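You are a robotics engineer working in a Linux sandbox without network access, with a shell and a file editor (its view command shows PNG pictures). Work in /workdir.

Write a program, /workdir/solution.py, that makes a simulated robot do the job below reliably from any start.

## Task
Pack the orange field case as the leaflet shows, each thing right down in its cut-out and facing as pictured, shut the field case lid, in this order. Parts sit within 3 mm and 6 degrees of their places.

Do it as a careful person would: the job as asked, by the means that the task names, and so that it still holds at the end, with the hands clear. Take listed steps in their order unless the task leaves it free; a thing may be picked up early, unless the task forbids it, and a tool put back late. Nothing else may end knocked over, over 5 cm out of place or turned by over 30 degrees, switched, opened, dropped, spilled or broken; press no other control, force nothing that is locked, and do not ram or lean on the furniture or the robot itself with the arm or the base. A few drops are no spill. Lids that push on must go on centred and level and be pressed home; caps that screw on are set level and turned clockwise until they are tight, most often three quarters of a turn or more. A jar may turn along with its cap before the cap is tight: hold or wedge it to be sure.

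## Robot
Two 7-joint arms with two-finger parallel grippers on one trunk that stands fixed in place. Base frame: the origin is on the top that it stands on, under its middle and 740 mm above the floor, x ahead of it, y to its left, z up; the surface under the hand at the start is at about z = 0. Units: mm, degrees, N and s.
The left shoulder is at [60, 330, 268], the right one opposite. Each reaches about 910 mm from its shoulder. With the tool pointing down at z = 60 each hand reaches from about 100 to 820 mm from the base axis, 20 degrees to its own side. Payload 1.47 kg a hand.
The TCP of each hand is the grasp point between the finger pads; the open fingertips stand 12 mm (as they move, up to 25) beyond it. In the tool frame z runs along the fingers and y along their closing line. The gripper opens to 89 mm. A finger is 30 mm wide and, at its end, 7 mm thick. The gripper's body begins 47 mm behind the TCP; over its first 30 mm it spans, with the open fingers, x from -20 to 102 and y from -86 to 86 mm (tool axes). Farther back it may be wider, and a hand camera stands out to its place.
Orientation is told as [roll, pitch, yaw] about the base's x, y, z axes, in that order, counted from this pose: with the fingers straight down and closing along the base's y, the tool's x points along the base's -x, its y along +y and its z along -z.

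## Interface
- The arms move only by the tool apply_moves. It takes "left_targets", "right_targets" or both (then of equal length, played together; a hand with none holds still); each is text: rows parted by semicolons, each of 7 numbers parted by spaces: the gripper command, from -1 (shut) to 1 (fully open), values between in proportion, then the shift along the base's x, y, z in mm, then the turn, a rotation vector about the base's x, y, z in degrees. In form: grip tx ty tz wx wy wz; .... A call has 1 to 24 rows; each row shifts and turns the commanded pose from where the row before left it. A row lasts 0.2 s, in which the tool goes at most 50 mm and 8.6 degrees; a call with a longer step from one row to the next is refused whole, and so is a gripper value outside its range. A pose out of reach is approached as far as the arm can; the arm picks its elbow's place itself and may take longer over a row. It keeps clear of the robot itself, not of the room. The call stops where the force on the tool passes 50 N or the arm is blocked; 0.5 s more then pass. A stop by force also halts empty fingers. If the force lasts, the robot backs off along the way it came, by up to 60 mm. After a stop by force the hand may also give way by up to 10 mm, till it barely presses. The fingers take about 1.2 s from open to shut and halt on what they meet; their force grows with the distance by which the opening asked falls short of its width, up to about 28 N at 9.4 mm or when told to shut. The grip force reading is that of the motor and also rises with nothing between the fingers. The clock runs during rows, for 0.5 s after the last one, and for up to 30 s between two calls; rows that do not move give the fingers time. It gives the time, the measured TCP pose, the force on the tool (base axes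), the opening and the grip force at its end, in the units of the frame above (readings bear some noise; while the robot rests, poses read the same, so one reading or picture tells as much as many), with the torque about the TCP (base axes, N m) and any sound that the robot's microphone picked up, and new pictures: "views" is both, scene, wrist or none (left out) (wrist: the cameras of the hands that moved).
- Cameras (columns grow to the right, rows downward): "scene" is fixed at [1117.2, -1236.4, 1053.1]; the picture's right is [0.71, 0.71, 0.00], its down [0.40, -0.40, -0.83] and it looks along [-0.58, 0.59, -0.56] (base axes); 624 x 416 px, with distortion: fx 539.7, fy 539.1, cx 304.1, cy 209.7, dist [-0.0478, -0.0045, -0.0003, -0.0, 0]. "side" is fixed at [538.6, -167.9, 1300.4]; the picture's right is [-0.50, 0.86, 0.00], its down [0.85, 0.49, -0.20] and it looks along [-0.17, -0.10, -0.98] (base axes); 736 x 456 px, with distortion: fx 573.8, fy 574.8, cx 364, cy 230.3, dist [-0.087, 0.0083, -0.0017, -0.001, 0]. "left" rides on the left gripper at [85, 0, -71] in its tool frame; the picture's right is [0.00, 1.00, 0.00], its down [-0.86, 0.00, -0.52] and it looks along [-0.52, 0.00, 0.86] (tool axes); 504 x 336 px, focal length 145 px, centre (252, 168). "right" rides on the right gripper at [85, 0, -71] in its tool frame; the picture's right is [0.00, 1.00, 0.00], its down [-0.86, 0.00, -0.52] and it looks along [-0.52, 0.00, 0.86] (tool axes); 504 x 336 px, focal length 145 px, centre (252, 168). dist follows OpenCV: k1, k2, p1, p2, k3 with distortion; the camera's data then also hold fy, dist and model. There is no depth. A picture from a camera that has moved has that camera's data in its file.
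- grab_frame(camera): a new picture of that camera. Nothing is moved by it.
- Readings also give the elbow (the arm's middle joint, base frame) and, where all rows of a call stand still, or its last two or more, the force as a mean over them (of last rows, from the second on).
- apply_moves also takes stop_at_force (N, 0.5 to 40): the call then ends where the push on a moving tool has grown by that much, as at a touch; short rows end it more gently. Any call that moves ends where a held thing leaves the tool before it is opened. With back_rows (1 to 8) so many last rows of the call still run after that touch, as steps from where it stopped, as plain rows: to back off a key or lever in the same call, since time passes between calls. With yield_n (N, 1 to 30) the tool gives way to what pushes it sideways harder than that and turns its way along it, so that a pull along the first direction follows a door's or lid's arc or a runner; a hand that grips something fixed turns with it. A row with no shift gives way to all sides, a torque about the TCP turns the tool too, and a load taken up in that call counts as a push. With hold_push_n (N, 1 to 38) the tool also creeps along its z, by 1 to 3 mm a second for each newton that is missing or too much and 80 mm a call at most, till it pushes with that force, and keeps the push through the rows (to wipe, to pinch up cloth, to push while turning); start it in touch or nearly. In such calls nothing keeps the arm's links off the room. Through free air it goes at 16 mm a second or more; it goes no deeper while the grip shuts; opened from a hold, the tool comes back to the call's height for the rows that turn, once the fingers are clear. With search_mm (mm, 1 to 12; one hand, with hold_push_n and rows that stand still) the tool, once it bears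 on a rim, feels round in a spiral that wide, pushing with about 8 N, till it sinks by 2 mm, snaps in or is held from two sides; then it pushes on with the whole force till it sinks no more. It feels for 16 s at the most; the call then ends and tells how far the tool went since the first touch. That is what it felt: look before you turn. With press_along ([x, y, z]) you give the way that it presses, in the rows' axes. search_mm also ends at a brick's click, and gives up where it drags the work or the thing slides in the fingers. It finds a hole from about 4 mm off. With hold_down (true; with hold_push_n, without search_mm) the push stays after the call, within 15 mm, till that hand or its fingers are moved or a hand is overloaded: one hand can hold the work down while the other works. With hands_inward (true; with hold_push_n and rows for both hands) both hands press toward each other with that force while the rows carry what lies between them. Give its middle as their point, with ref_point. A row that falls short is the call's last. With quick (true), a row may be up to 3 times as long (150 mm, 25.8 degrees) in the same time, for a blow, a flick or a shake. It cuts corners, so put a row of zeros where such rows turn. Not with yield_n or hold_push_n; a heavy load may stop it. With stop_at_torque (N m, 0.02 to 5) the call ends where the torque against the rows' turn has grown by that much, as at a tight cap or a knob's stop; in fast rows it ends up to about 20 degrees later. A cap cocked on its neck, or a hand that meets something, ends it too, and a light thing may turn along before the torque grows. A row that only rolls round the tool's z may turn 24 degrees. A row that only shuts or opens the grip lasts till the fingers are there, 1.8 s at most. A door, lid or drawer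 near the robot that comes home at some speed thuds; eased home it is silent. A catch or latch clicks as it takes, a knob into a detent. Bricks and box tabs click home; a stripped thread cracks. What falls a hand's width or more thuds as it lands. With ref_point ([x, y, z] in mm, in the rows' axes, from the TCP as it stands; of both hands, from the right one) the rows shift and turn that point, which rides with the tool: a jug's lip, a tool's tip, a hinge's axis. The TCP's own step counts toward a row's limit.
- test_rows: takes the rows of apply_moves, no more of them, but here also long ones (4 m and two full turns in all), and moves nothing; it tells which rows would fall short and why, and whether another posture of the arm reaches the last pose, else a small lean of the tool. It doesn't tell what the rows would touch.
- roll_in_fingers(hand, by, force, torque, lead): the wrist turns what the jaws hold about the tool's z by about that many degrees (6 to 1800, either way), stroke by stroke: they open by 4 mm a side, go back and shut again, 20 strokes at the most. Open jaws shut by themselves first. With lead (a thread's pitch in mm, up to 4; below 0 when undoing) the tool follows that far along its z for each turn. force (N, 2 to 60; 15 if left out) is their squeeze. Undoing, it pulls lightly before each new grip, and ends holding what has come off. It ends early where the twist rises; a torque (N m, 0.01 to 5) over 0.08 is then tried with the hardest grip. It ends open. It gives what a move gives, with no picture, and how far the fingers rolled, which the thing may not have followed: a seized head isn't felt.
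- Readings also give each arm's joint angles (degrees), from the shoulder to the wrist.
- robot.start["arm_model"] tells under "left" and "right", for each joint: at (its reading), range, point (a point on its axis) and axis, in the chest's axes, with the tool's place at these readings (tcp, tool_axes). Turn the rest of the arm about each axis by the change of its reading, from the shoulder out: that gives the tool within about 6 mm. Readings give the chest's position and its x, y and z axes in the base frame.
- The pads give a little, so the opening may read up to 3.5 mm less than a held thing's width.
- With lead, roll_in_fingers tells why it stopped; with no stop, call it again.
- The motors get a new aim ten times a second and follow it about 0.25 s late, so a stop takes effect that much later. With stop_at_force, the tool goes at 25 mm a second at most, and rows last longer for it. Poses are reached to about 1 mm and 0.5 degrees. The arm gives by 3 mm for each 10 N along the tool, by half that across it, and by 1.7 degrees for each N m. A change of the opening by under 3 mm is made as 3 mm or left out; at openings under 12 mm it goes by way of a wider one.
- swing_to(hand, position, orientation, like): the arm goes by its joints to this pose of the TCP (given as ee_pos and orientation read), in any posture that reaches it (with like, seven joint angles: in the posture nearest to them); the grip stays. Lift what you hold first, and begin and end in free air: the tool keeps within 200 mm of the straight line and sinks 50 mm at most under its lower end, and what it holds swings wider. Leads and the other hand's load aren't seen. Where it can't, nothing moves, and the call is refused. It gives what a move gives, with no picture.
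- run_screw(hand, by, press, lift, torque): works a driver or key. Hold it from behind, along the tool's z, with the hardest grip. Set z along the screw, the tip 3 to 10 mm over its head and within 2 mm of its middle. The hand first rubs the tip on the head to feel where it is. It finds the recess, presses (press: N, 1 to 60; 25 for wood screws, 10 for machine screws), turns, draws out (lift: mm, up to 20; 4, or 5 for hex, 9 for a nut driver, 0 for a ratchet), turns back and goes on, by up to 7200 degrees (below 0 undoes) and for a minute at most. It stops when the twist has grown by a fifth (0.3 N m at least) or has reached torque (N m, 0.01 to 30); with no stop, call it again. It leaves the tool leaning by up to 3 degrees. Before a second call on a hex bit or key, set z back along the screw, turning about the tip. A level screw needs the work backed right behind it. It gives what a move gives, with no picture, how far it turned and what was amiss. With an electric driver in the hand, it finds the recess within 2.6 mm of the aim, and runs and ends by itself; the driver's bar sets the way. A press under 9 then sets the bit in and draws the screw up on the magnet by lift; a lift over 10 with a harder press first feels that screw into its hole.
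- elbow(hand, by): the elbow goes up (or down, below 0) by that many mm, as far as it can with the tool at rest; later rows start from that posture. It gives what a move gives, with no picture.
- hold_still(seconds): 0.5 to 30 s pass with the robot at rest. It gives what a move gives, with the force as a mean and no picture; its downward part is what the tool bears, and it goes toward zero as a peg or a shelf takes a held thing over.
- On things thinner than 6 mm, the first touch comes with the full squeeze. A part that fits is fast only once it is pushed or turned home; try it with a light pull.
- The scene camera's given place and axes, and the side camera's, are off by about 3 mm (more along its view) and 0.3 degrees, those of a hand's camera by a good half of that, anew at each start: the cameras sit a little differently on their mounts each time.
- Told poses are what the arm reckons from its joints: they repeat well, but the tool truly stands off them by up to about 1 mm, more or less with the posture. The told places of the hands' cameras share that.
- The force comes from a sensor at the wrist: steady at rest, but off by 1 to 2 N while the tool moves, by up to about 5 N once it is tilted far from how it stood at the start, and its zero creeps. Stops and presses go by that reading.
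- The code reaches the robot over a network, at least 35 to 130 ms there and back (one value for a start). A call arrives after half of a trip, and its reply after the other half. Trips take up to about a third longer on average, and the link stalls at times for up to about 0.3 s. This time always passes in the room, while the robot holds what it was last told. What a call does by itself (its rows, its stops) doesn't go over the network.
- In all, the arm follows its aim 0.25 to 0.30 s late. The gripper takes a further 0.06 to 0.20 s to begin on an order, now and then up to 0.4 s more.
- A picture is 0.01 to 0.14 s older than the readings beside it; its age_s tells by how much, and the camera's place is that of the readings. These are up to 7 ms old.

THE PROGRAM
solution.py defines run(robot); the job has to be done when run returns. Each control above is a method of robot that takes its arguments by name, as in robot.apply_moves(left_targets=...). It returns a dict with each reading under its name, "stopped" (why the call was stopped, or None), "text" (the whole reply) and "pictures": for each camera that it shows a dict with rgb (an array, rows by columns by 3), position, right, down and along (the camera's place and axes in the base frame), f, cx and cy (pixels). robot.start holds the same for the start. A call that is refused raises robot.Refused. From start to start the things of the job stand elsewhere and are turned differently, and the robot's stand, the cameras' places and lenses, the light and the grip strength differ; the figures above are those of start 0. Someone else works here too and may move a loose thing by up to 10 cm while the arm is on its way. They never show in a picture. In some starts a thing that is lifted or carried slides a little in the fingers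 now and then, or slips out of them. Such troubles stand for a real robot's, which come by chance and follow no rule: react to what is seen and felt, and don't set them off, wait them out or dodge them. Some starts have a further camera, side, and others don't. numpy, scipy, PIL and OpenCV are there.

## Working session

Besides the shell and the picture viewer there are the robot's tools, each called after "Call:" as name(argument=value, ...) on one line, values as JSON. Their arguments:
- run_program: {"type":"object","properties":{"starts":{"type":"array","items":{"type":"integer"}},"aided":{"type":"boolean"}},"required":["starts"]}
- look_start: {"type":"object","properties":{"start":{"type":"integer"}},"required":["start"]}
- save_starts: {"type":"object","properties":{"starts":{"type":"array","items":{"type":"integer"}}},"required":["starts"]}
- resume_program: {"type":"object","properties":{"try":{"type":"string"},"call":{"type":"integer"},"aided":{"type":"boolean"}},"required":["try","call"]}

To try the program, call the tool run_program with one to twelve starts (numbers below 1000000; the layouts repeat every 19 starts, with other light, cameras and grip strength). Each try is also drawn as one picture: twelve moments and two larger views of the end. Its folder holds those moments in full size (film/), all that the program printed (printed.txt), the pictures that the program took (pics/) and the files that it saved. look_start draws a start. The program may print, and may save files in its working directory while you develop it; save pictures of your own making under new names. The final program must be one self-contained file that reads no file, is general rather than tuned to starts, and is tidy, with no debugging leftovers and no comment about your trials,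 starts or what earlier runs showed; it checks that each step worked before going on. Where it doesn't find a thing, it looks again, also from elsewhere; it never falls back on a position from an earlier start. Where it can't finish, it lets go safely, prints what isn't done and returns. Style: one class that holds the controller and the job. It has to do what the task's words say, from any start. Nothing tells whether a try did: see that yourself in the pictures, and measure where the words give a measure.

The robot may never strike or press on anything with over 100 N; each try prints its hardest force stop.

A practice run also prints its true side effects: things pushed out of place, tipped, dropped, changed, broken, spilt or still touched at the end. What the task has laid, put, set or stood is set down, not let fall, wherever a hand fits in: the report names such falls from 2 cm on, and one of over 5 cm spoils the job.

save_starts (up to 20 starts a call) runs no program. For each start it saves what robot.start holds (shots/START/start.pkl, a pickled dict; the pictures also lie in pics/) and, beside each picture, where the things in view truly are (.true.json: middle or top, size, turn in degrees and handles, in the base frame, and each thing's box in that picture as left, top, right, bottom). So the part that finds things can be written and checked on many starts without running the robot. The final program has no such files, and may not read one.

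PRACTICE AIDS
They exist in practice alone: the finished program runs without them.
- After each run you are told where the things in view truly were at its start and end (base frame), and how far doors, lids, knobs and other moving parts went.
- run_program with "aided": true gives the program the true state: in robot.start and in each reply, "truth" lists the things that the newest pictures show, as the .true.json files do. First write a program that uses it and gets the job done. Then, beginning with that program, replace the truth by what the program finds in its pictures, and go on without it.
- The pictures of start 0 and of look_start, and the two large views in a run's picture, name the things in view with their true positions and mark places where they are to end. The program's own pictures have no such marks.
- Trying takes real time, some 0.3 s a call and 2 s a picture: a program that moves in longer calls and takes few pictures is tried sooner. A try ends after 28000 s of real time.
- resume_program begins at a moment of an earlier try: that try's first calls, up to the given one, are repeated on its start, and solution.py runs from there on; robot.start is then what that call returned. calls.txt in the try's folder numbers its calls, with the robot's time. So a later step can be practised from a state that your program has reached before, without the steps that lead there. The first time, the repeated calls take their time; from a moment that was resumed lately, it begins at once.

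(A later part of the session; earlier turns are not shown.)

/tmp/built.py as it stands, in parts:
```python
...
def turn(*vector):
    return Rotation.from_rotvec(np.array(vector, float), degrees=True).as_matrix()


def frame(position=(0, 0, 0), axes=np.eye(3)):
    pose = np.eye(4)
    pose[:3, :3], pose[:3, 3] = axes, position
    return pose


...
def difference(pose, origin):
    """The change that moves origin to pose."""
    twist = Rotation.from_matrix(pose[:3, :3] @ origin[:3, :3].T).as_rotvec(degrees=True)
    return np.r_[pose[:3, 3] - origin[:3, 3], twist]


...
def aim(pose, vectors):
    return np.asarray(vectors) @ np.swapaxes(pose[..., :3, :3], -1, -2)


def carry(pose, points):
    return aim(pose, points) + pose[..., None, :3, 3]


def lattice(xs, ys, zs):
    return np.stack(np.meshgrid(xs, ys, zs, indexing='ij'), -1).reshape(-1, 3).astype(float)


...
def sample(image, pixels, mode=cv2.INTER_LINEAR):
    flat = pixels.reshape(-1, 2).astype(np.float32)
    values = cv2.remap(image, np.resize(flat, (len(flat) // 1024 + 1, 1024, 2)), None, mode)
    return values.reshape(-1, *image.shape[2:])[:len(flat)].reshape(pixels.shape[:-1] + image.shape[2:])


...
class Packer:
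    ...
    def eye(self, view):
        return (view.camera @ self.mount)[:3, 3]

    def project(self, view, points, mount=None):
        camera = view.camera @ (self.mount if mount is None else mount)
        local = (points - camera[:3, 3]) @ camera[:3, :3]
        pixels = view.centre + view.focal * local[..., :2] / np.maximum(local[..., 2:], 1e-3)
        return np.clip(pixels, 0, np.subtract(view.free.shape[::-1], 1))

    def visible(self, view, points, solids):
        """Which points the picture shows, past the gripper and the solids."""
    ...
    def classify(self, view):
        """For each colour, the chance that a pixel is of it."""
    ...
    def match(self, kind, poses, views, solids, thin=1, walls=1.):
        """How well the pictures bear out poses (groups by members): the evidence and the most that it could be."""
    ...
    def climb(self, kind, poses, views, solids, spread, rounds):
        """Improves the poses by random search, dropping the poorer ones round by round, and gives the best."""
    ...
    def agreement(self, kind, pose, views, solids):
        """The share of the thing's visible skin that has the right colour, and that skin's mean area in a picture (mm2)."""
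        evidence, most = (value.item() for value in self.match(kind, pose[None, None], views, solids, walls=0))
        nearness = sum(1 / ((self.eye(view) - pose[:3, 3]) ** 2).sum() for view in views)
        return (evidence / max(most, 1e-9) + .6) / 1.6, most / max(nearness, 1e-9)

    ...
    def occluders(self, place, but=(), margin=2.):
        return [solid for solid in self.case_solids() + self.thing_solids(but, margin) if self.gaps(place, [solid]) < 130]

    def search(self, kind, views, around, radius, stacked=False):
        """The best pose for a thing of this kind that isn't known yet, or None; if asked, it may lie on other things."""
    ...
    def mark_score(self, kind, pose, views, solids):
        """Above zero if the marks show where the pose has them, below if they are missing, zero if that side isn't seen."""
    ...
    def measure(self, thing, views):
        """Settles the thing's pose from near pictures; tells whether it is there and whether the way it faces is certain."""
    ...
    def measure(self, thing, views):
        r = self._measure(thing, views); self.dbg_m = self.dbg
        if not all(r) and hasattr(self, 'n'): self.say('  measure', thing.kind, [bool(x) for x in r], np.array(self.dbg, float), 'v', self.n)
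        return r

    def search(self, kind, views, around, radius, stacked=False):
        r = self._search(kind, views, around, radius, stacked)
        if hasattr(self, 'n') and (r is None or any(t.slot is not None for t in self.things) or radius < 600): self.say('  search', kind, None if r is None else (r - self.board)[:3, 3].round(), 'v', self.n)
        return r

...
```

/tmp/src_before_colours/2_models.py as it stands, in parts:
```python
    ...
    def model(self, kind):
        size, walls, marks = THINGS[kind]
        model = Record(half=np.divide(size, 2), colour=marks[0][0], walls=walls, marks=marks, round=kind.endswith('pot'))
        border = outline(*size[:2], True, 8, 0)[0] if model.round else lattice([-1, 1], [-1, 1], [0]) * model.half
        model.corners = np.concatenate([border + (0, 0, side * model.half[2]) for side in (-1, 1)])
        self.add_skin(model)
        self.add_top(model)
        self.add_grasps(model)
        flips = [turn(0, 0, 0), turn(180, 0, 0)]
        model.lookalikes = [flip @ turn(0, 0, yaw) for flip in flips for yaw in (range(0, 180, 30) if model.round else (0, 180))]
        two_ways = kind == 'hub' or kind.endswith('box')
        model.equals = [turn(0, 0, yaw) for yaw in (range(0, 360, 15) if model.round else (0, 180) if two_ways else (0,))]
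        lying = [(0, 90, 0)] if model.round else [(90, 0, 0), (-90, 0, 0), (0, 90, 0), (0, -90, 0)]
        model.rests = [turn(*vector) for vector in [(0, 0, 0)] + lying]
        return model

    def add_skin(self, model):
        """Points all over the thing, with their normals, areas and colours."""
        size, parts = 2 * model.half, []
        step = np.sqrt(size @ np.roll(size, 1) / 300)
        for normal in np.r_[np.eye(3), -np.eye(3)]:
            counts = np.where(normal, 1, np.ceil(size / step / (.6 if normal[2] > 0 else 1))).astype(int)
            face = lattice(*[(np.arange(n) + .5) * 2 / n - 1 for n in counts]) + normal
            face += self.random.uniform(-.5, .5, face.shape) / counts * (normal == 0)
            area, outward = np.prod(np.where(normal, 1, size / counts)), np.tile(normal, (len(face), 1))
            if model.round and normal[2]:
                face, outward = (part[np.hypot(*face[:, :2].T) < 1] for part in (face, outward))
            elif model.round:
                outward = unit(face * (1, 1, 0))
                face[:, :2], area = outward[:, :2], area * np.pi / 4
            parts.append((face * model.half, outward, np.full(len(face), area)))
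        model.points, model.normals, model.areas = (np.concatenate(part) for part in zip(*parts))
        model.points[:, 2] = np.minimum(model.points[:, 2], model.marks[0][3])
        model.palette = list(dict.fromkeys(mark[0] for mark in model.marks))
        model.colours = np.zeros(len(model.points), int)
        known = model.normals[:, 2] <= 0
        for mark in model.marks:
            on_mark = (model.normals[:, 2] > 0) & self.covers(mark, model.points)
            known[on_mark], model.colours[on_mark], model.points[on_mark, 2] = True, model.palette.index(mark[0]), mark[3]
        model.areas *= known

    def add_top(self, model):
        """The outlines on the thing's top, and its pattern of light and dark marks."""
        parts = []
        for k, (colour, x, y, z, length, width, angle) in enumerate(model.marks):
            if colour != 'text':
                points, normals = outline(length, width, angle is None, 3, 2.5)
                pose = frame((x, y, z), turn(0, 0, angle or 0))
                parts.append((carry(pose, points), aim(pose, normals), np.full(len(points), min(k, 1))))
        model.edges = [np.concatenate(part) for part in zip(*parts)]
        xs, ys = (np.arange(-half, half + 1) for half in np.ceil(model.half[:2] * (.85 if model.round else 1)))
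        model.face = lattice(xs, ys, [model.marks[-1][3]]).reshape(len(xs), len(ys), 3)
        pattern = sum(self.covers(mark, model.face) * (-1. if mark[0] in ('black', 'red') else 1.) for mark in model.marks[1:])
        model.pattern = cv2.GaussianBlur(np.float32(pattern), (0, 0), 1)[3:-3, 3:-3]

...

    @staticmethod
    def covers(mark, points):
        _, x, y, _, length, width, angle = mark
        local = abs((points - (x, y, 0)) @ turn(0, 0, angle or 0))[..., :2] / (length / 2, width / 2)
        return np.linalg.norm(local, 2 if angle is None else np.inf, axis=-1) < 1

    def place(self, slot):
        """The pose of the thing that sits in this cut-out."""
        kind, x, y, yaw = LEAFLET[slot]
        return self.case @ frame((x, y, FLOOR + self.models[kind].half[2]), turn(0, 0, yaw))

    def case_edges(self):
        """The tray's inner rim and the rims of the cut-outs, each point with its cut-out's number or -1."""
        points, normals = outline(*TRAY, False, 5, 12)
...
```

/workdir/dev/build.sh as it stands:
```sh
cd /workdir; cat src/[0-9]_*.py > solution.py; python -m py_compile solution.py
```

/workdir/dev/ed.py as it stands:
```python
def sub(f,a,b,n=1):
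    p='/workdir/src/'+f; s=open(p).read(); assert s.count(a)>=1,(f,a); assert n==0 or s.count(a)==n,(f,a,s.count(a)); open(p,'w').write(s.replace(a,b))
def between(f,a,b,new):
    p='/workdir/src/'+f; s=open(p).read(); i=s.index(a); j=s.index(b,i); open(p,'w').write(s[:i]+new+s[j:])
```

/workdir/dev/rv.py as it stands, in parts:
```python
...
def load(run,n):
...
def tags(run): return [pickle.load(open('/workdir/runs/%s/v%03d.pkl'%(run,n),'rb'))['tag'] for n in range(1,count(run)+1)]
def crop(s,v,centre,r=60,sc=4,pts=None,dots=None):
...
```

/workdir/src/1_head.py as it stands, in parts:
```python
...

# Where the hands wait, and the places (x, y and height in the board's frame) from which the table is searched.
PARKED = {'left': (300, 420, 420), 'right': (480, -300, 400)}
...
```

```bash
cd /workdir/dev; sh build.sh; head -30 ../runs/019_start37/log.txt | cut -c1-200; for r in 41 55 43; do grep -h -E "LEFT|left|SETBACK|lid (end|pull)|HEARD|STOP" ../runs/019_start$r/log.txt | cut -c1-210; echo; done; cat > g1.py <<'E'
from rv import *
run='019_start37'; ims=[]
for n in range(15,40):
    s,v=load(run,n); t=[t for t in v.truth if 'drone' in t['name']]
    if t and v.tag in('look_at',) and len(ims)<6:
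        print(n,v.tag,t[0]); ims.append(crop(s,v,np.array(t[0]['centre']),62,4))
from PIL import Image
Image.fromarray(np.vstack([np.hstack(ims[:3]),np.hstack((ims[3:]+ims)[:3])])).save('/tmp/a.png')
E
python g1.py
```

```text
   4   swing  [-19.0, -53.0, -34.0, 36.0, -13.0, 14.0, 129.0] [70.0, 34.0, 45.0]
   8   swing  [65.0, 18.0, -20.0, -5.0, -8.0, -12.0, -135.0] [10.0, 28.0, 8.0]
  96 STEP drone right w 55.0 12 from [-95.0, -276.0, 28.0] [-0.0, -0.0, 1.0] [0.0, -0.0, 90.0] to 0 [0.0, 0.0, 90.0] [0.71, 4601.92, 0.27, 1.0, 0.72] v 16
 102   there [-0.3, -0.87, -0.0] 0.73 4175 TRUE-EST [-0.7, 0.2, -0.0] y90.0 T0 v 17
 116   grip [0.95, 0.0, -0.0] at [0.57, 25.5, 0.0] 0.57 w 55.3 TRUE-EST [-0.3, 1.2, 0.0] y90.0 T0 v 18
 120 SETBACK the fingers lost their hold v 18 [22.71, -276.49, 167.1] 26.9 [0.0, -0.2, 0.4]
 127   case [0.26, -0.24, 0.02] 1.0
 134   measure drone [False, False] [0.37, 0.0, 0.29, 0.0, 0.0] v 21
 134   search drone [-87.0, -265.0, 30.0] v 21
 161   measure drone [False, False] [0.38, 6840.73, 0.66, 0.0, 0.0] v 23
 161   search drone None v 23
 217   measure drone [False, False] [0.41, 6394.74, 0.16, 0.0, 0.0] v 34
 217   search drone [-72.0, -275.0, 36.0] v 34
 242   measure drone [False, False] [0.38, 6881.14, 0.13, 0.0, 0.0] v 36
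 242   search drone [-73.0, -270.0, 36.0] v 36
 268   measure drone [False, False] [0.4, 6079.03, 0.24, 0.0, 0.0] v 38
 268   search drone [-73.0, -272.0, 30.0] v 38
 268 SETBACK the drone is not to be found v 38 [-72.29, -259.99, 115.8] 88.7 [0.3, 0.0, 0.4]
 278   case [-0.01, 0.1, 0.0] 1.0
 295   measure drone [False, False] [0.41, 6705.26, 0.23, 0.0, 0.0] v 41
 295   search drone [-72.0, -272.0, 33.0] v 41
 320   measure drone [False, False] [0.41, 5883.78, 0.3, 0.0, 0.0] v 43
 320   search drone [-73.0, -268.0, 31.0] v 43
 346   search drone None v 52
 377   search drone None v 61
 442   measure drone [False, False] [0.39, 6338.0, 0.24, 0.0, 0.0] v 72
 442   search drone [-71.0, -273.0, 32.0] v 72
 467   measure drone [False, False] [0.42, 6022.46, 0.14, 0.0, 0.0] v 74
 467   search drone [-73.0, -276.0, 37.0] v 74
 494   measure drone [False, False] [0.41, 7020.06, 0.17, 0.0, 0.0] v 76
 313 SETBACK the fingers lost their hold v 42 [5.34, -355.15, 80.7] 0.0 [0.5, 0.1, -0.2]
 353 SETBACK the fingers lost their hold v 47 [5.14, -354.65, 102.0] 0.0 [0.5, -0.2, -0.3]
 579 SETBACK TEST stacked v 64 [10.44, -71.25, 158.4] 32.6 [0.4, -0.3, 0.1]
 841 LEFT checker False
 858 LEFT pink pot False
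 871 LEFT red pot False
 969 SETBACK TEST stacked v 111 [9.54, -70.35, 158.2] 35.9 [-0.1, 0.3, -0.2]
1384   lid end [-0.5, -2.4, 0.6] None
1386   HEARD click
1390   lid pull [544.7, -250.4, 95.4] None

 234 SETBACK the fingers lost their hold v 28 [14.56, -128.18, 127.1] 0.0 [0.2, 0.2, 0.0]
 460 SETBACK TEST stacked v 59 [9.56, -69.78, 159.2] 32.4 [0.3, 0.3, 0.1]
1005 SETBACK TEST stacked v 119 [9.96, -69.98, 159.4] 36.0 [0.8, 0.8, -0.5]
1096 LEFT red pot False
1110 LEFT teal pot False
1123 LEFT pink pot False
1123 SETBACK the red pot can not be grasped v 141 [36.56, 298.72, 95.4] 88.7 [0.6, 1.0, -0.7]
1442   lid end [5.4, 0.8, -0.6] None
1443   HEARD click
1446   lid pull [494.4, -249.5, 92.9] None

 398 SETBACK TEST stacked v 48 [9.98, -70.41, 159.6] 32.4 [0.0, -0.1, 0.0]
 516 SETBACK the green box is no longer where it was v 67 [95.78, 426.69, 68.5] 48.7 [0.2, 0.1, -0.1]
 888 SETBACK TEST stacked v 96 [9.98, -71.61, 159.8] 36.0 [-0.5, -0.3, 0.1]
1153 LEFT teal pot False
1384   lid end [2.0, 0.9, 0.1] None
1385   HEARD click
1389   lid pull [443.9, -250.3, 98.4] None
1409   lid end [1.0, -0.4, 0.2] None
1414   lid pull [448.4, -251.0, 88.7] None

15 look_at {'name': 'folded travel drone', 'centre': [325.0, -525.0, 28.0], 'size': [120.0, 55.0, 38.0], 'yaw': 90.0, 'tilt': 0, 'foot_top_z': [9.0, 47.0]}
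16 look_at {'name': 'folded travel drone', 'centre': [325.0, -525.0, 28.0], 'size': [120.0, 55.0, 38.0], 'yaw': 90.0, 'tilt': 0, 'foot_top_z': [9.0, 47.0]}
20 look_at {'name': 'folded travel drone', 'centre': [344.0, -528.0, 37.0], 'size': [120.0, 55.0, 38.0], 'yaw': 94.0, 'tilt': 90, 'foot_top_z': [9.0, 64.0]}
21 look_at {'name': 'folded travel drone', 'centre': [344.0, -528.0, 37.0], 'size': [120.0, 55.0, 38.0], 'yaw': 94.0, 'tilt': 90, 'foot_top_z': [9.0, 64.0]}
22 look_at {'name': 'folded travel drone', 'centre': [344.0, -528.0, 37.0], 'size': [120.0, 55.0, 38.0], 'yaw': 94.0, 'tilt': 90, 'foot_top_z': [9.0, 64.0]}
23 look_at {'name': 'folded travel drone', 'centre': [344.0, -528.0, 37.0], 'size': [120.0, 55.0, 38.0], 'yaw': 94.0, 'tilt': 90, 'foot_top_z': [9.0, 64.0]}
```

View /tmp/a.png

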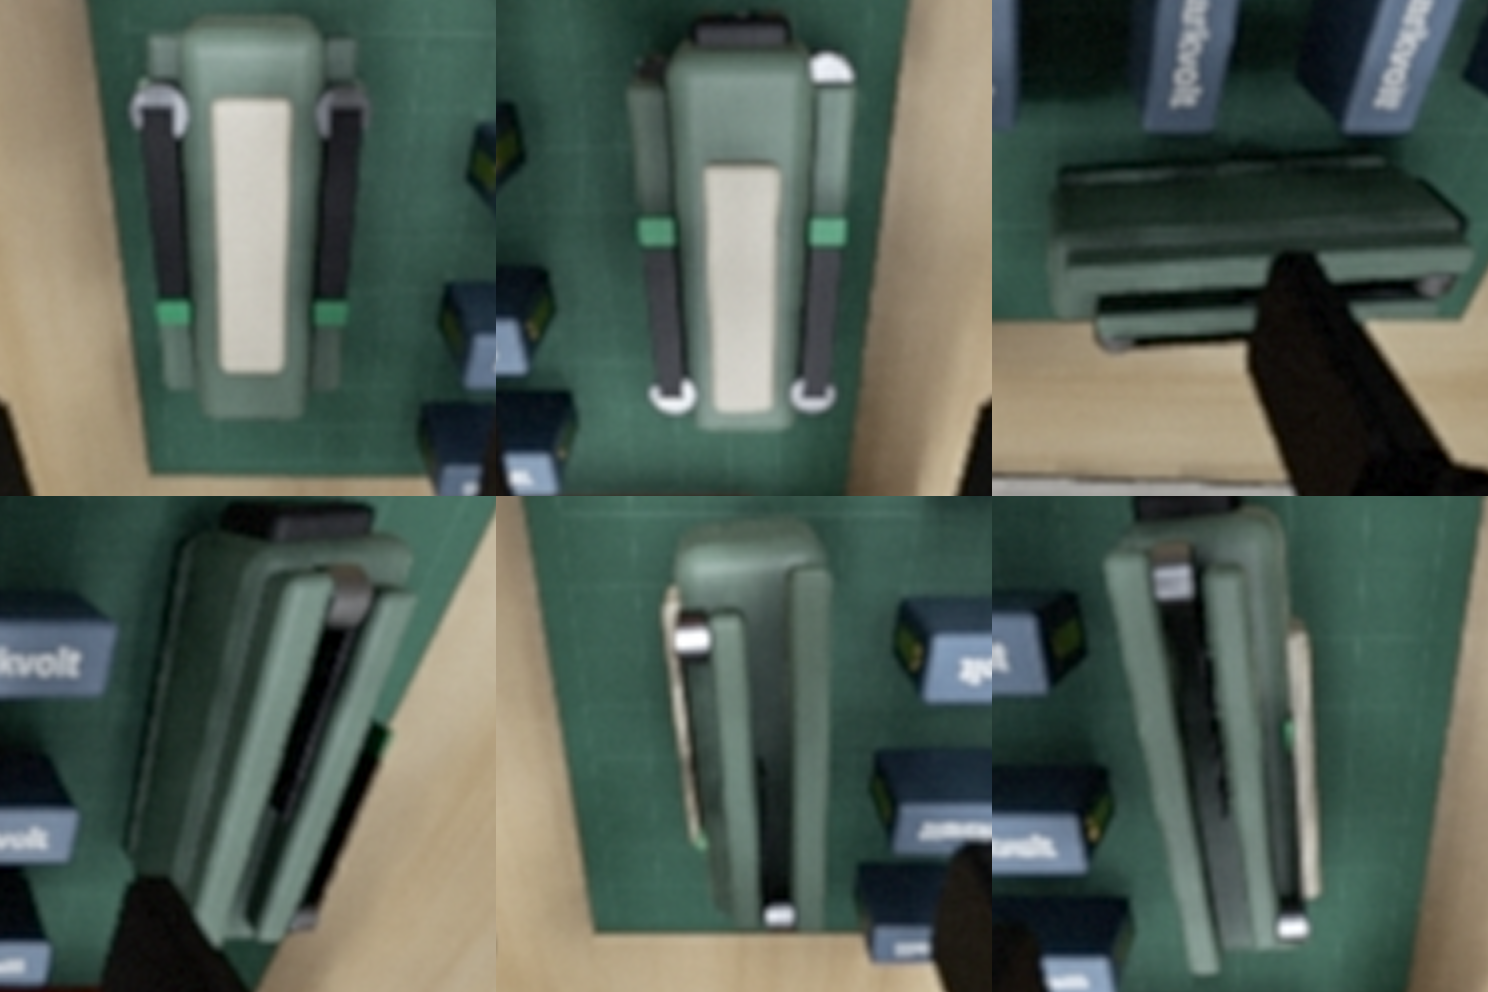

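```bash
cd /workdir/dev; cat > g1.py <<'E'
from rv import *
run='019_start37'; ims=[]; seen=[]
for n in range(19,130):
    s,v=load(run,n); off=s.board[:3,3]-np.round(s.board[:3,3],-1)
    pose=frame(np.array([344,-528,36.5])+off,turn(0,0,94+180)@turn(-90,0,0))
    e=s.eye(v)-pose[:3,3]
    if np.linalg.norm(e)>230 or any(np.linalg.norm(e-x)<25 for x in seen): continue
    seen.append(e); print(n,v.tag,e.round(),np.round(pose[:3,2],2))
    if len(ims)<8:
        P=lattice(np.arange(-70,70,.2),[27.5*np.sign(pose[2,1])],np.arange(-28,28,.2)).reshape(700,280,3)
        im=(255*(sample(v.rgb,s.project(v,carry(pose,P)),cv2.INTER_CUBIC).clip(0,255)/255)**.7).astype(np.uint8).transpose(1,0,2)[::-1].copy()
        for x in range(-60,61,20):
            for z in range(-20,21,10): cv2.circle(im,(int((x+70)*5),int((28-z)*5)),2,(255,0,0),-1)
        cv2.putText(im,str(n),(5,20),0,.6,(255,255,0),2); ims.append(im)
from PIL import Image
ims=(ims*2)[:8]
Image.fromarray(np.vstack([np.hstack(ims[i:i+2]) for i in range(0,8,2)])).save('/tmp/a.png')
E
python g1.py
```

```text
20 look_at [117.  66. 141.] [1.   0.07 0.  ]
21 look_at [ 98. -72. 141.] [1.   0.07 0.  ]
22 look_at [ -9.  86. 143.] [1.   0.07 0.  ]
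23 look_at [-13. -60. 143.] [1.   0.07 0.  ]
64 look_from [ 71. -58. 182.] [1.   0.07 0.  ]
65 look_from [ 80.  69. 183.] [1.   0.07 0.  ]
```

View /tmp/a.png

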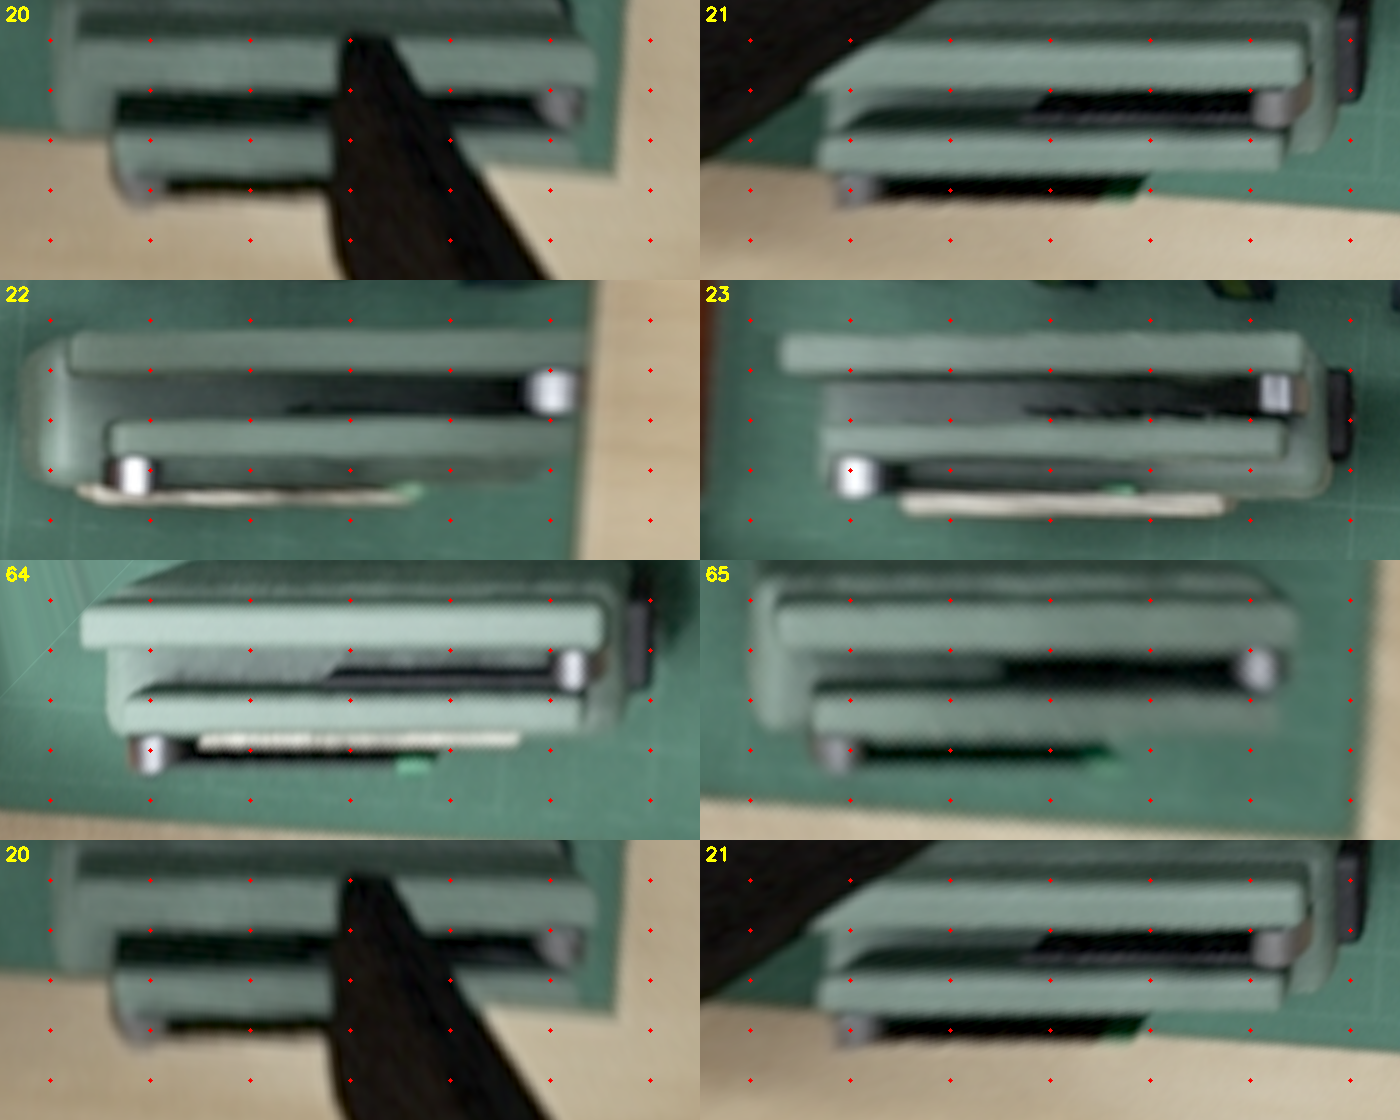

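```bash
cd /workdir/dev; export OMP_NUM_THREADS=1 OPENBLAS_NUM_THREADS=1; cat > e.py <<'E'
from ed import *
sub('1_head.py',"""# Where the hands wait,""","""# The parts of a thing that is no plain block (colour, middle, size), each with its mirror image on the other side.
PARTS = {'drone': [('olive', (-2.8, 0, -2.5), (109.5, 32, 32)), ('olive', (-2, 22.5, -14), (106, 8, 8)), ('olive', (0, 22.5, 4), (94, 8, 7)),
                   ('black', (0, 0, -4.7), (94, 42, 10.5)), ('black', (56, 0, -3), (8, 22, 20))]}

# Where the hands wait,""")
sub('2_models.py',"marks=marks, round=kind.endswith('pot'))","marks=marks, round=kind.endswith('pot'),\n                       parts=PARTS.get(kind))")
sub('2_models.py',"(.6 if normal[2] > 0 else 1)","(.6 if normal[2] > 0 or model.parts and normal[2] == 0 else 1)")
sub('2_models.py',"""        known = model.normals[:, 2] <= 0
""","""        known = model.normals[:, 2] <= 0
        if model.parts:
            known = self.carve(model, known)
""")
sub('2_models.py',"""    def add_top(self, model):""","""    @staticmethod
    def carve(model, chosen):
        \"\"\"Moves the chosen points in, onto the outermost of the thing's parts; tells which of them meet one.\"\"\"
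        points, normals, reach = model.points, model.normals, np.zeros(len(chosen))
        for colour, middle, size in model.parts:
            for mirrored in np.multiply(middle, [(1, 1, 1), (1, -1, 1)]):
                out = normals @ mirrored + abs(normals) @ size / 2
                hit = chosen & (out > reach) & (2 * abs(points - mirrored) * (normals == 0) < size).all(1)
                reach[hit], model.colours[hit] = out[hit], model.palette.index(colour)
        model.points = np.where((normals != 0) & (reach > 0)[:, None], normals * reach[:, None], points)
        return reach > 0

    def add_top(self, model):""")
sub('2_models.py',"""        model.areas *= known
""","""        model.points, model.normals, model.areas, model.colours = (a[known] for a in (model.points, model.normals, model.areas, model.colours))
""")
E
python e.py; sh build.sh; cat > g1.py <<'E'
from rv import *
run='019_start37'
def show(s,pose):
    off=s.board[:3,3]-np.round(s.board[:3,3],-1); T=frame(np.array([344,-528,36.5])+off,turn(0,0,94+180)@turn(90,0,0))
    return None if pose is None else (np.round((pose-T)[:3,3],1).tolist(),np.round(T[:3,:3].T@pose[:3,[0,2]],2).T.tolist())
T=tags(run); print(T[18:70])
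for ns in ([20,21],[22,23],[33,34],[35,36],[37,38],[40,41]):
    V=[load(run,n)[1] for n in ns]; s,_=load(run,ns[0]); th=s.things[0]; t0=time.time()
    r=s.measure(th,V); print(ns,r,np.round(np.array(s.dbg,float),2),show(s,th.pose),round(time.time()-t0,1))
    th.pose=None; p=s.search('drone',V,np.array([344,-528]),260); print('   search',show(s,p),[round(d[2],2) for d in s.dbg])
for ns in (range(24,33),range(44,53),range(53,62),range(62,71)):
    V=[load(run,n)[1] for n in ns]; s,_=load(run,ns[0]); s.things[0].pose=None
    p=s.search('drone',V,s.board[:2,3],820); print('survey',show(s,p),[round(d[2],2) for d in s.dbg])
E
python g1.py
```

```text
['look_from', 'look_at', 'look_at', 'look_at', 'look_at', 'look_from', 'look_from', 'look_from', 'look_from', 'look_from', 'look_from', 'look_from', 'look_from', 'look_from', 'look_at', 'look_at', 'look_at', 'look_at', 'look_at', 'look_at', 'look_from', 'look_at', 'look_at', 'look_at', 'look_at', 'look_from', 'look_from', 'look_from', 'look_from', 'look_from', 'look_from', 'look_from', 'look_from', 'look_from', 'look_from', 'look_from', 'look_from', 'look_from', 'look_from', 'look_from', 'look_from', 'look_from', 'look_from', 'look_from', 'look_from', 'look_from', 'look_from', 'look_from', 'look_from', 'look_from', 'look_from', 'look_from']
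[20, 21] (False, False) [0.37 0.   0.   0.   0.  ] ([98.7, 1.4, -8.5], [[1.0, -0.0, 0.08], [0.0, 1.0, -0.0]]) 3.4
   search ([-3.7, -0.3, 1.4], [[0.98, 0.1, -0.19], [-0.06, 0.97, 0.22]]) [0.57, 0.55, 0.49, 0.52, 0.58]
[22, 23] (False, False) [   0.47 2924.81    0.07    0.      0.07] ([-10.6, 12.5, -6.9], [[1.0, 0.01, -0.03], [-0.01, 1.0, 0.06]]) 4.2
   search ([7.4, 2.8, 2.1], [[-1.0, 0.02, -0.0], [0.0, -0.08, -1.0]]) [0.64, 0.65]
[33, 34] (True, False) [   0.72 3689.32    0.      0.      0.  ] ([-1.4, 6.5, 7.7], [[-1.0, -0.05, -0.02], [0.04, -0.4, -0.91]]) 1.7
   search ([4.9, 5.3, 4.3], [[-1.0, -0.04, -0.01], [0.02, -0.16, -0.99]]) [0.64, 0.67]
[35, 36] (True, False) [   0.71 3598.99    0.      0.      0.  ] ([-2.3, 6.1, 11.0], [[-1.0, -0.07, -0.03], [0.06, -0.45, -0.89]]) 2.6
   search ([5.6, 2.1, 2.0], [[-1.0, 0.01, -0.0], [0.0, -0.15, -0.99]]) [0.66, 0.68]
[37, 38] (True, np.False_) [   0.71 3626.57    0.02    0.      0.  ] ([-1.8, 1.3, 10.5], [[-1.0, 0.01, -0.02], [0.01, -0.44, -0.9]]) 4.0
   search ([5.5, 0.7, 3.8], [[-1.0, -0.04, -0.02], [0.02, -0.15, -0.99]]) [0.67, 0.65, 0.37]
[40, 41] (False, False) [   0.51 4936.67    0.02    0.      0.02] ([2.8, 6.5, -6.0], [[-1.0, -0.05, -0.03], [-0.05, 1.0, 0.0]]) 2.9
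   search ([5.4, 4.6, 5.1], [[-1.0, 0.06, -0.0], [-0.01, -0.14, -0.99]]) [0.65, 0.63]
survey None [0.53, 0.53, 0.55, 0.0, 0.23]
survey ([10.7, 3.7, 2.1], [[-1.0, -0.02, 0.02], [-0.02, -0.0, -1.0]]) [0.53, 0.55, 0.6, 0.0, 0.06]
survey ([9.6, 2.7, 3.2], [[-1.0, -0.03, -0.0], [0.01, -0.09, -1.0]]) [0.59, 0.59, 0.37, 0.01, 0.47]
survey ([9.6, 4.9, 0.9], [[-1.0, 0.01, 0.0], [-0.0, -0.03, -1.0]]) [0.54, 0.57, 0.61, 0.0, 0.0]
```

```bash
cd /workdir/dev; export OMP_NUM_THREADS=1 OPENBLAS_NUM_THREADS=1; cat > g1.py <<'E'
from rv import *
run='019_start37'; rows=[]
for n in (20,21,22,23):
    s,v=load(run,n); off=s.board[:3,3]-np.round(s.board[:3,3],-1); T=frame(np.array([344,-528,36.5])+off,turn(0,0,94+180)@turn(90,0,0))
    m=s.models['drone']; up=aim(T,m.normals)[:,2]>.5
    print(n,s.agreement('drone',T,[v],[]))
    hsv=cv2.cvtColor(cv2.GaussianBlur(v.rgb,(0,0),.6)/s.white/255,cv2.COLOR_RGB2HSV)
    for name,P in (('lower',lattice(np.arange(-50,46,4.),[26],[-14])),('upper',lattice(np.arange(-42,42,4.),[26],[4])),('gap',lattice(np.arange(-42,0,4.),[18],[-4])),('belly',lattice(np.arange(-50,46,4.),[-10,0,10],[-18.5]))):
        P=carry(T,P); ok=s.visible(v,P,[]); print('  ',name,np.round(np.percentile(sample(hsv,s.project(v,P[ok])),[10,50,90],axis=0),2).T.tolist())
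    a=crop(s,v,T[:3,3],62,3,s.project(v,carry(T,m.points[up&(m.colours==0)])),s.project(v,carry(T,m.points[up&(m.colours==1)])))
    sh=s.classify(v); w=Record(**vars(v)); w.rgb=255*np.dstack([sh['olive'],sh['mat'],sh['black']]).astype(np.float32)
    rows.append(np.vstack([a,crop(s,w,T[:3,3],62,3)]))
from PIL import Image
Image.fromarray(np.hstack(rows)).save('/tmp/a.png')
E
python g1.py
```

```text
20 (0.6629487517251168, np.float64(1842.9775696747945))
   lower [[140.43, 141.75, 143.6], [0.17, 0.18, 0.18], [0.36, 0.38, 0.39]]
   upper [[137.84, 139.68, 142.38], [0.16, 0.17, 0.17], [0.34, 0.37, 0.38]]
   gap [[138.38, 141.41, 142.01], [0.17, 0.17, 0.18], [0.34, 0.37, 0.38]]
   belly [[141.49, 144.55, 147.09], [0.32, 0.43, 0.47], [0.06, 0.1, 0.13]]
21 (0.7793164472544374, np.float64(2750.227675458122))
   lower [[141.32, 143.11, 144.27], [0.16, 0.16, 0.16], [0.48, 0.49, 0.51]]
   upper [[141.83, 143.26, 144.69], [0.16, 0.17, 0.17], [0.46, 0.47, 0.48]]
   gap [[138.92, 141.13, 144.42], [0.16, 0.17, 0.18], [0.35, 0.36, 0.36]]
   belly [[142.48, 145.78, 147.66], [0.3, 0.4, 0.45], [0.09, 0.12, 0.17]]
22 (0.6309670494340499, np.float64(3875.1299851222416))
   lower [[133.36, 139.02, 142.93], [0.17, 0.18, 0.19], [0.34, 0.36, 0.39]]
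   upper [[136.12, 139.29, 143.57], [0.16, 0.18, 0.19], [0.35, 0.44, 0.46]]
   gap [[154.07, 157.96, 162.58], [0.19, 0.2, 0.26], [0.12, 0.17, 0.21]]
   belly [[132.41, 138.37, 141.97], [0.17, 0.18, 0.19], [0.34, 0.37, 0.39]]
23 (0.6309670868987417, np.float64(4195.0977015841145))
   lower [[139.5, 141.54, 144.69], [0.14, 0.15, 0.16], [0.4, 0.42, 0.53]]
   upper [[139.38, 141.26, 144.09], [0.13, 0.14, 0.15], [0.44, 0.46, 0.52]]
   gap [[163.19, 167.75, 175.4], [0.11, 0.12, 0.15], [0.12, 0.27, 0.31]]
   belly [[135.25, 140.1, 144.17], [0.14, 0.16, 0.18], [0.25, 0.4, 0.48]]
```

View /tmp/a.png

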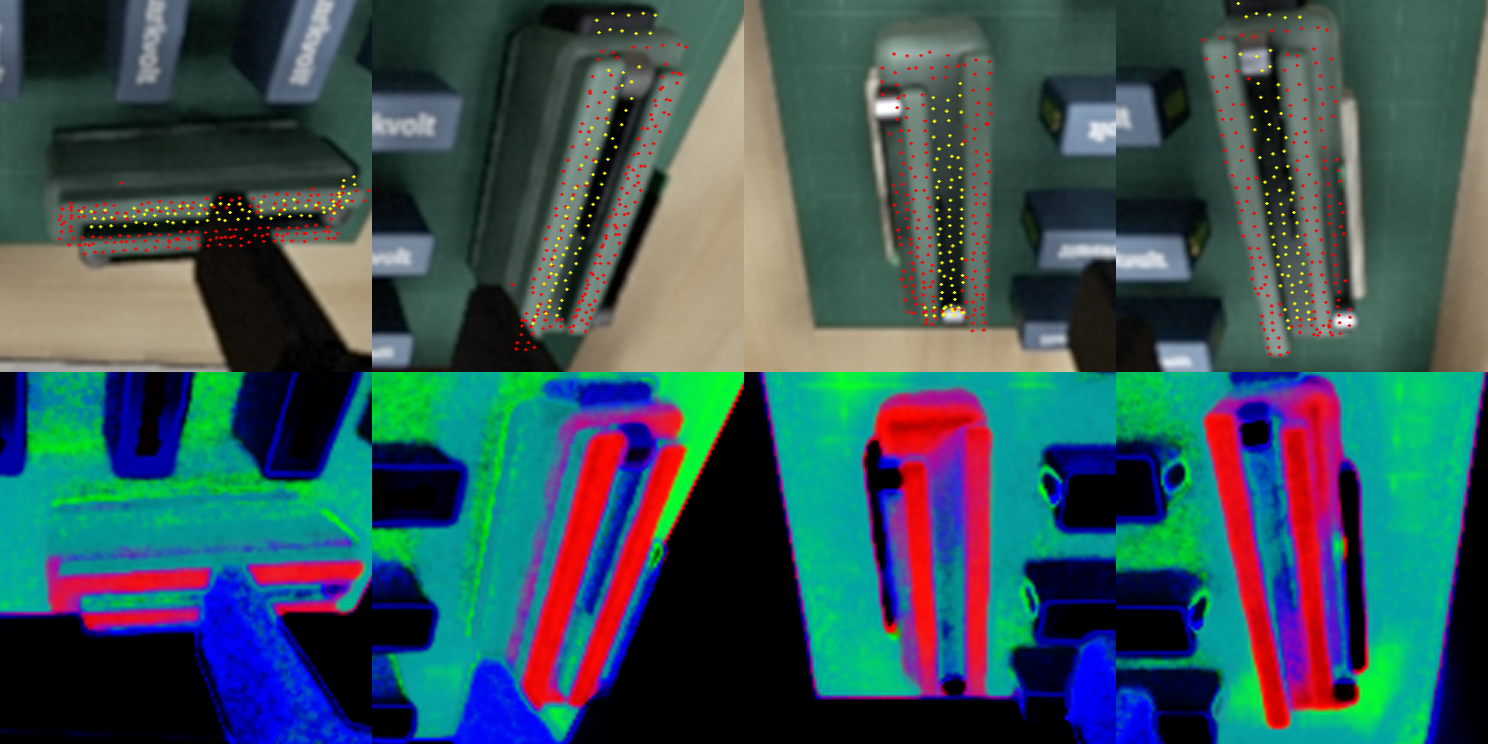

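```bash
cd /workdir/dev; export OMP_NUM_THREADS=1 OPENBLAS_NUM_THREADS=1; cat > g1.py <<'E'
from rv import *
run='019_start37'
for ns in ([20,21],[22,23],[33,34],[20,21,22,23]):
    V=[load(run,n)[1] for n in ns]; s,_=load(run,ns[0]); th=s.things[0]; m=s.models['drone']
    off=s.board[:3,3]-np.round(s.board[:3,3],-1); T=frame(np.array([344,-528,36.5])+off,turn(0,0,94+180)@turn(90,0,0))
    sol=s.occluders(T[:3,3],[th]); print(ns)
    for ax in m.lookalikes:
        P=T@frame(axes=ax)
        for spread in ((5,5,0,0,0,3),(4,4,3,5,5,5)):
            p=s.climb('drone',np.array([P]*3),V,sol,spread,10)
            print('  ',np.diag(ax).round(),difference(p,P).round(1),'ev %.3f'%s.match('drone',p[None,None],V,sol)[0].item(),'share %.2f'%s.agreement('drone',p,V,sol)[0],'marks %.2f'%s.mark_score('drone',p,V,sol))
E
python g1.py
```

```text
[20, 21]
   [1. 1. 1.] [-1.   2.3  0.  -0.   0.   1.2] ev 0.075 share 0.73 marks 0.00
   [1. 1. 1.] [ 1.1  3.9  3.8  3.1  3.2 -2.7] ev 0.078 share 0.73 marks 0.00
   [-1. -1.  1.] [-0.8  3.8  0.  -0.   0.  -0.2] ev 0.072 share 0.72 marks 0.00
   [-1. -1.  1.] [ 0.4  3.8  3.3  2.8  4.  -2.4] ev 0.074 share 0.72 marks 0.00
   [ 1. -1. -1.] [-6.8  0.2  0.   0.  -0.   0.9] ev 0.045 share 0.56 marks -0.72
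   [ 1. -1. -1.] [-2.5  0.2  3.1  1.4 -3.5 -0.4] ev 0.045 share 0.58 marks -0.83
   [-1.  1. -1.] [-6.9  0.6  0.   0.  -0.  -0.2] ev 0.042 share 0.54 marks -0.66
   [-1.  1. -1.] [-0.7  0.8  4.   2.7 -5.2 -2.2] ev 0.045 share 0.58 marks -0.86
[22, 23]
   [1. 1. 1.] [-0.4  0.8  0.   0.   0.  -0.1] ev 0.136 share 0.64 marks 0.00
   [1. 1. 1.] [ 0.3  1.  -0.4  0.  -1.6 -0. ] ev 0.136 share 0.64 marks 0.00
   [-1. -1.  1.] [-0.8  4.9  0.  -0.   0.   0.3] ev 0.134 share 0.63 marks 0.00
   [-1. -1.  1.] [ 1.3  3.5  0.6  0.3 -4.8  0.2] ev 0.134 share 0.63 marks 0.00
   [ 1. -1. -1.] [ 9.4  2.2  0.  -0.  -0.  -0.3] ev 0.141 share 0.64 marks 0.00
   [ 1. -1. -1.] [ 2.5  2.8  4.3 -2.1 14.8 -0.7] ev 0.169 share 0.69 marks 0.00
   [-1.  1. -1.] [ 9.7  2.8  0.  -0.   0.  -0.2] ev 0.141 share 0.65 marks 0.00
   [-1.  1. -1.] [ 3.1  2.   2.9 -1.  14.  -0.4] ev 0.167 share 0.69 marks 0.00
[33, 34]
   [1. 1. 1.] [-0.5  2.6  0.   0.   0.  -0.3] ev 0.146 share 0.69 marks 0.00
   [1. 1. 1.] [  5.4   2.2   2.8   0.9 -13.5  -0.4] ev 0.162 share 0.72 marks 0.00
   [-1. -1.  1.] [-0.6  4.   0.   0.   0.   0.2] ev 0.143 share 0.68 marks 0.00
   [-1. -1.  1.] [  4.4   3.3   2.3   0.7 -11.2   0. ] ev 0.160 share 0.71 marks 0.00
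   [ 1. -1. -1.] [ 8.4  2.3  0.  -0.   0.   0.2] ev 0.131 share 0.65 marks 0.00
   [ 1. -1. -1.] [ 1.8 -0.   4.2 -0.  16.7 -1.6] ev 0.166 share 0.71 marks 0.00
   [-1.  1. -1.] [ 8.7  3.5  0.  -0.  -0.   0.2] ev 0.133 share 0.66 marks 0.00
   [-1.  1. -1.] [ 2.9  2.5  2.9 -0.8 14.1 -0.9] ev 0.158 share 0.70 marks 0.00
[20, 21, 22, 23]
   [1. 1. 1.] [-0.5  0.9  0.  -0.   0.   0.1] ev 0.209 share 0.67 marks 0.00
   [1. 1. 1.] [-1.2  1.2 -0.2  0.1  1.5  0.2] ev 0.210 share 0.67 marks 0.00
   [-1. -1.  1.] [-0.8  4.7  0.  -0.   0.   0.3] ev 0.204 share 0.66 marks 0.00
   [-1. -1.  1.] [-0.5  4.5 -0.4 -0.2 -0.6  0.2] ev 0.204 share 0.66 marks 0.00
   [ 1. -1. -1.] [ 9.5  4.9  0.  -0.   0.  -0. ] ev 0.178 share 0.62 marks -0.78
   [ 1. -1. -1.] [ 6.1  2.   1.5 -0.6  8.2 -0.5] ev 0.188 share 0.61 marks -0.26
   [-1.  1. -1.] [ 9.8  3.3  0.   0.   0.  -0.1] ev 0.178 share 0.62 marks -1.05
   [-1.  1. -1.] [ 7.2  2.7  1.  -0.4  6.5 -0.6] ev 0.185 share 0.62 marks -0.41
```

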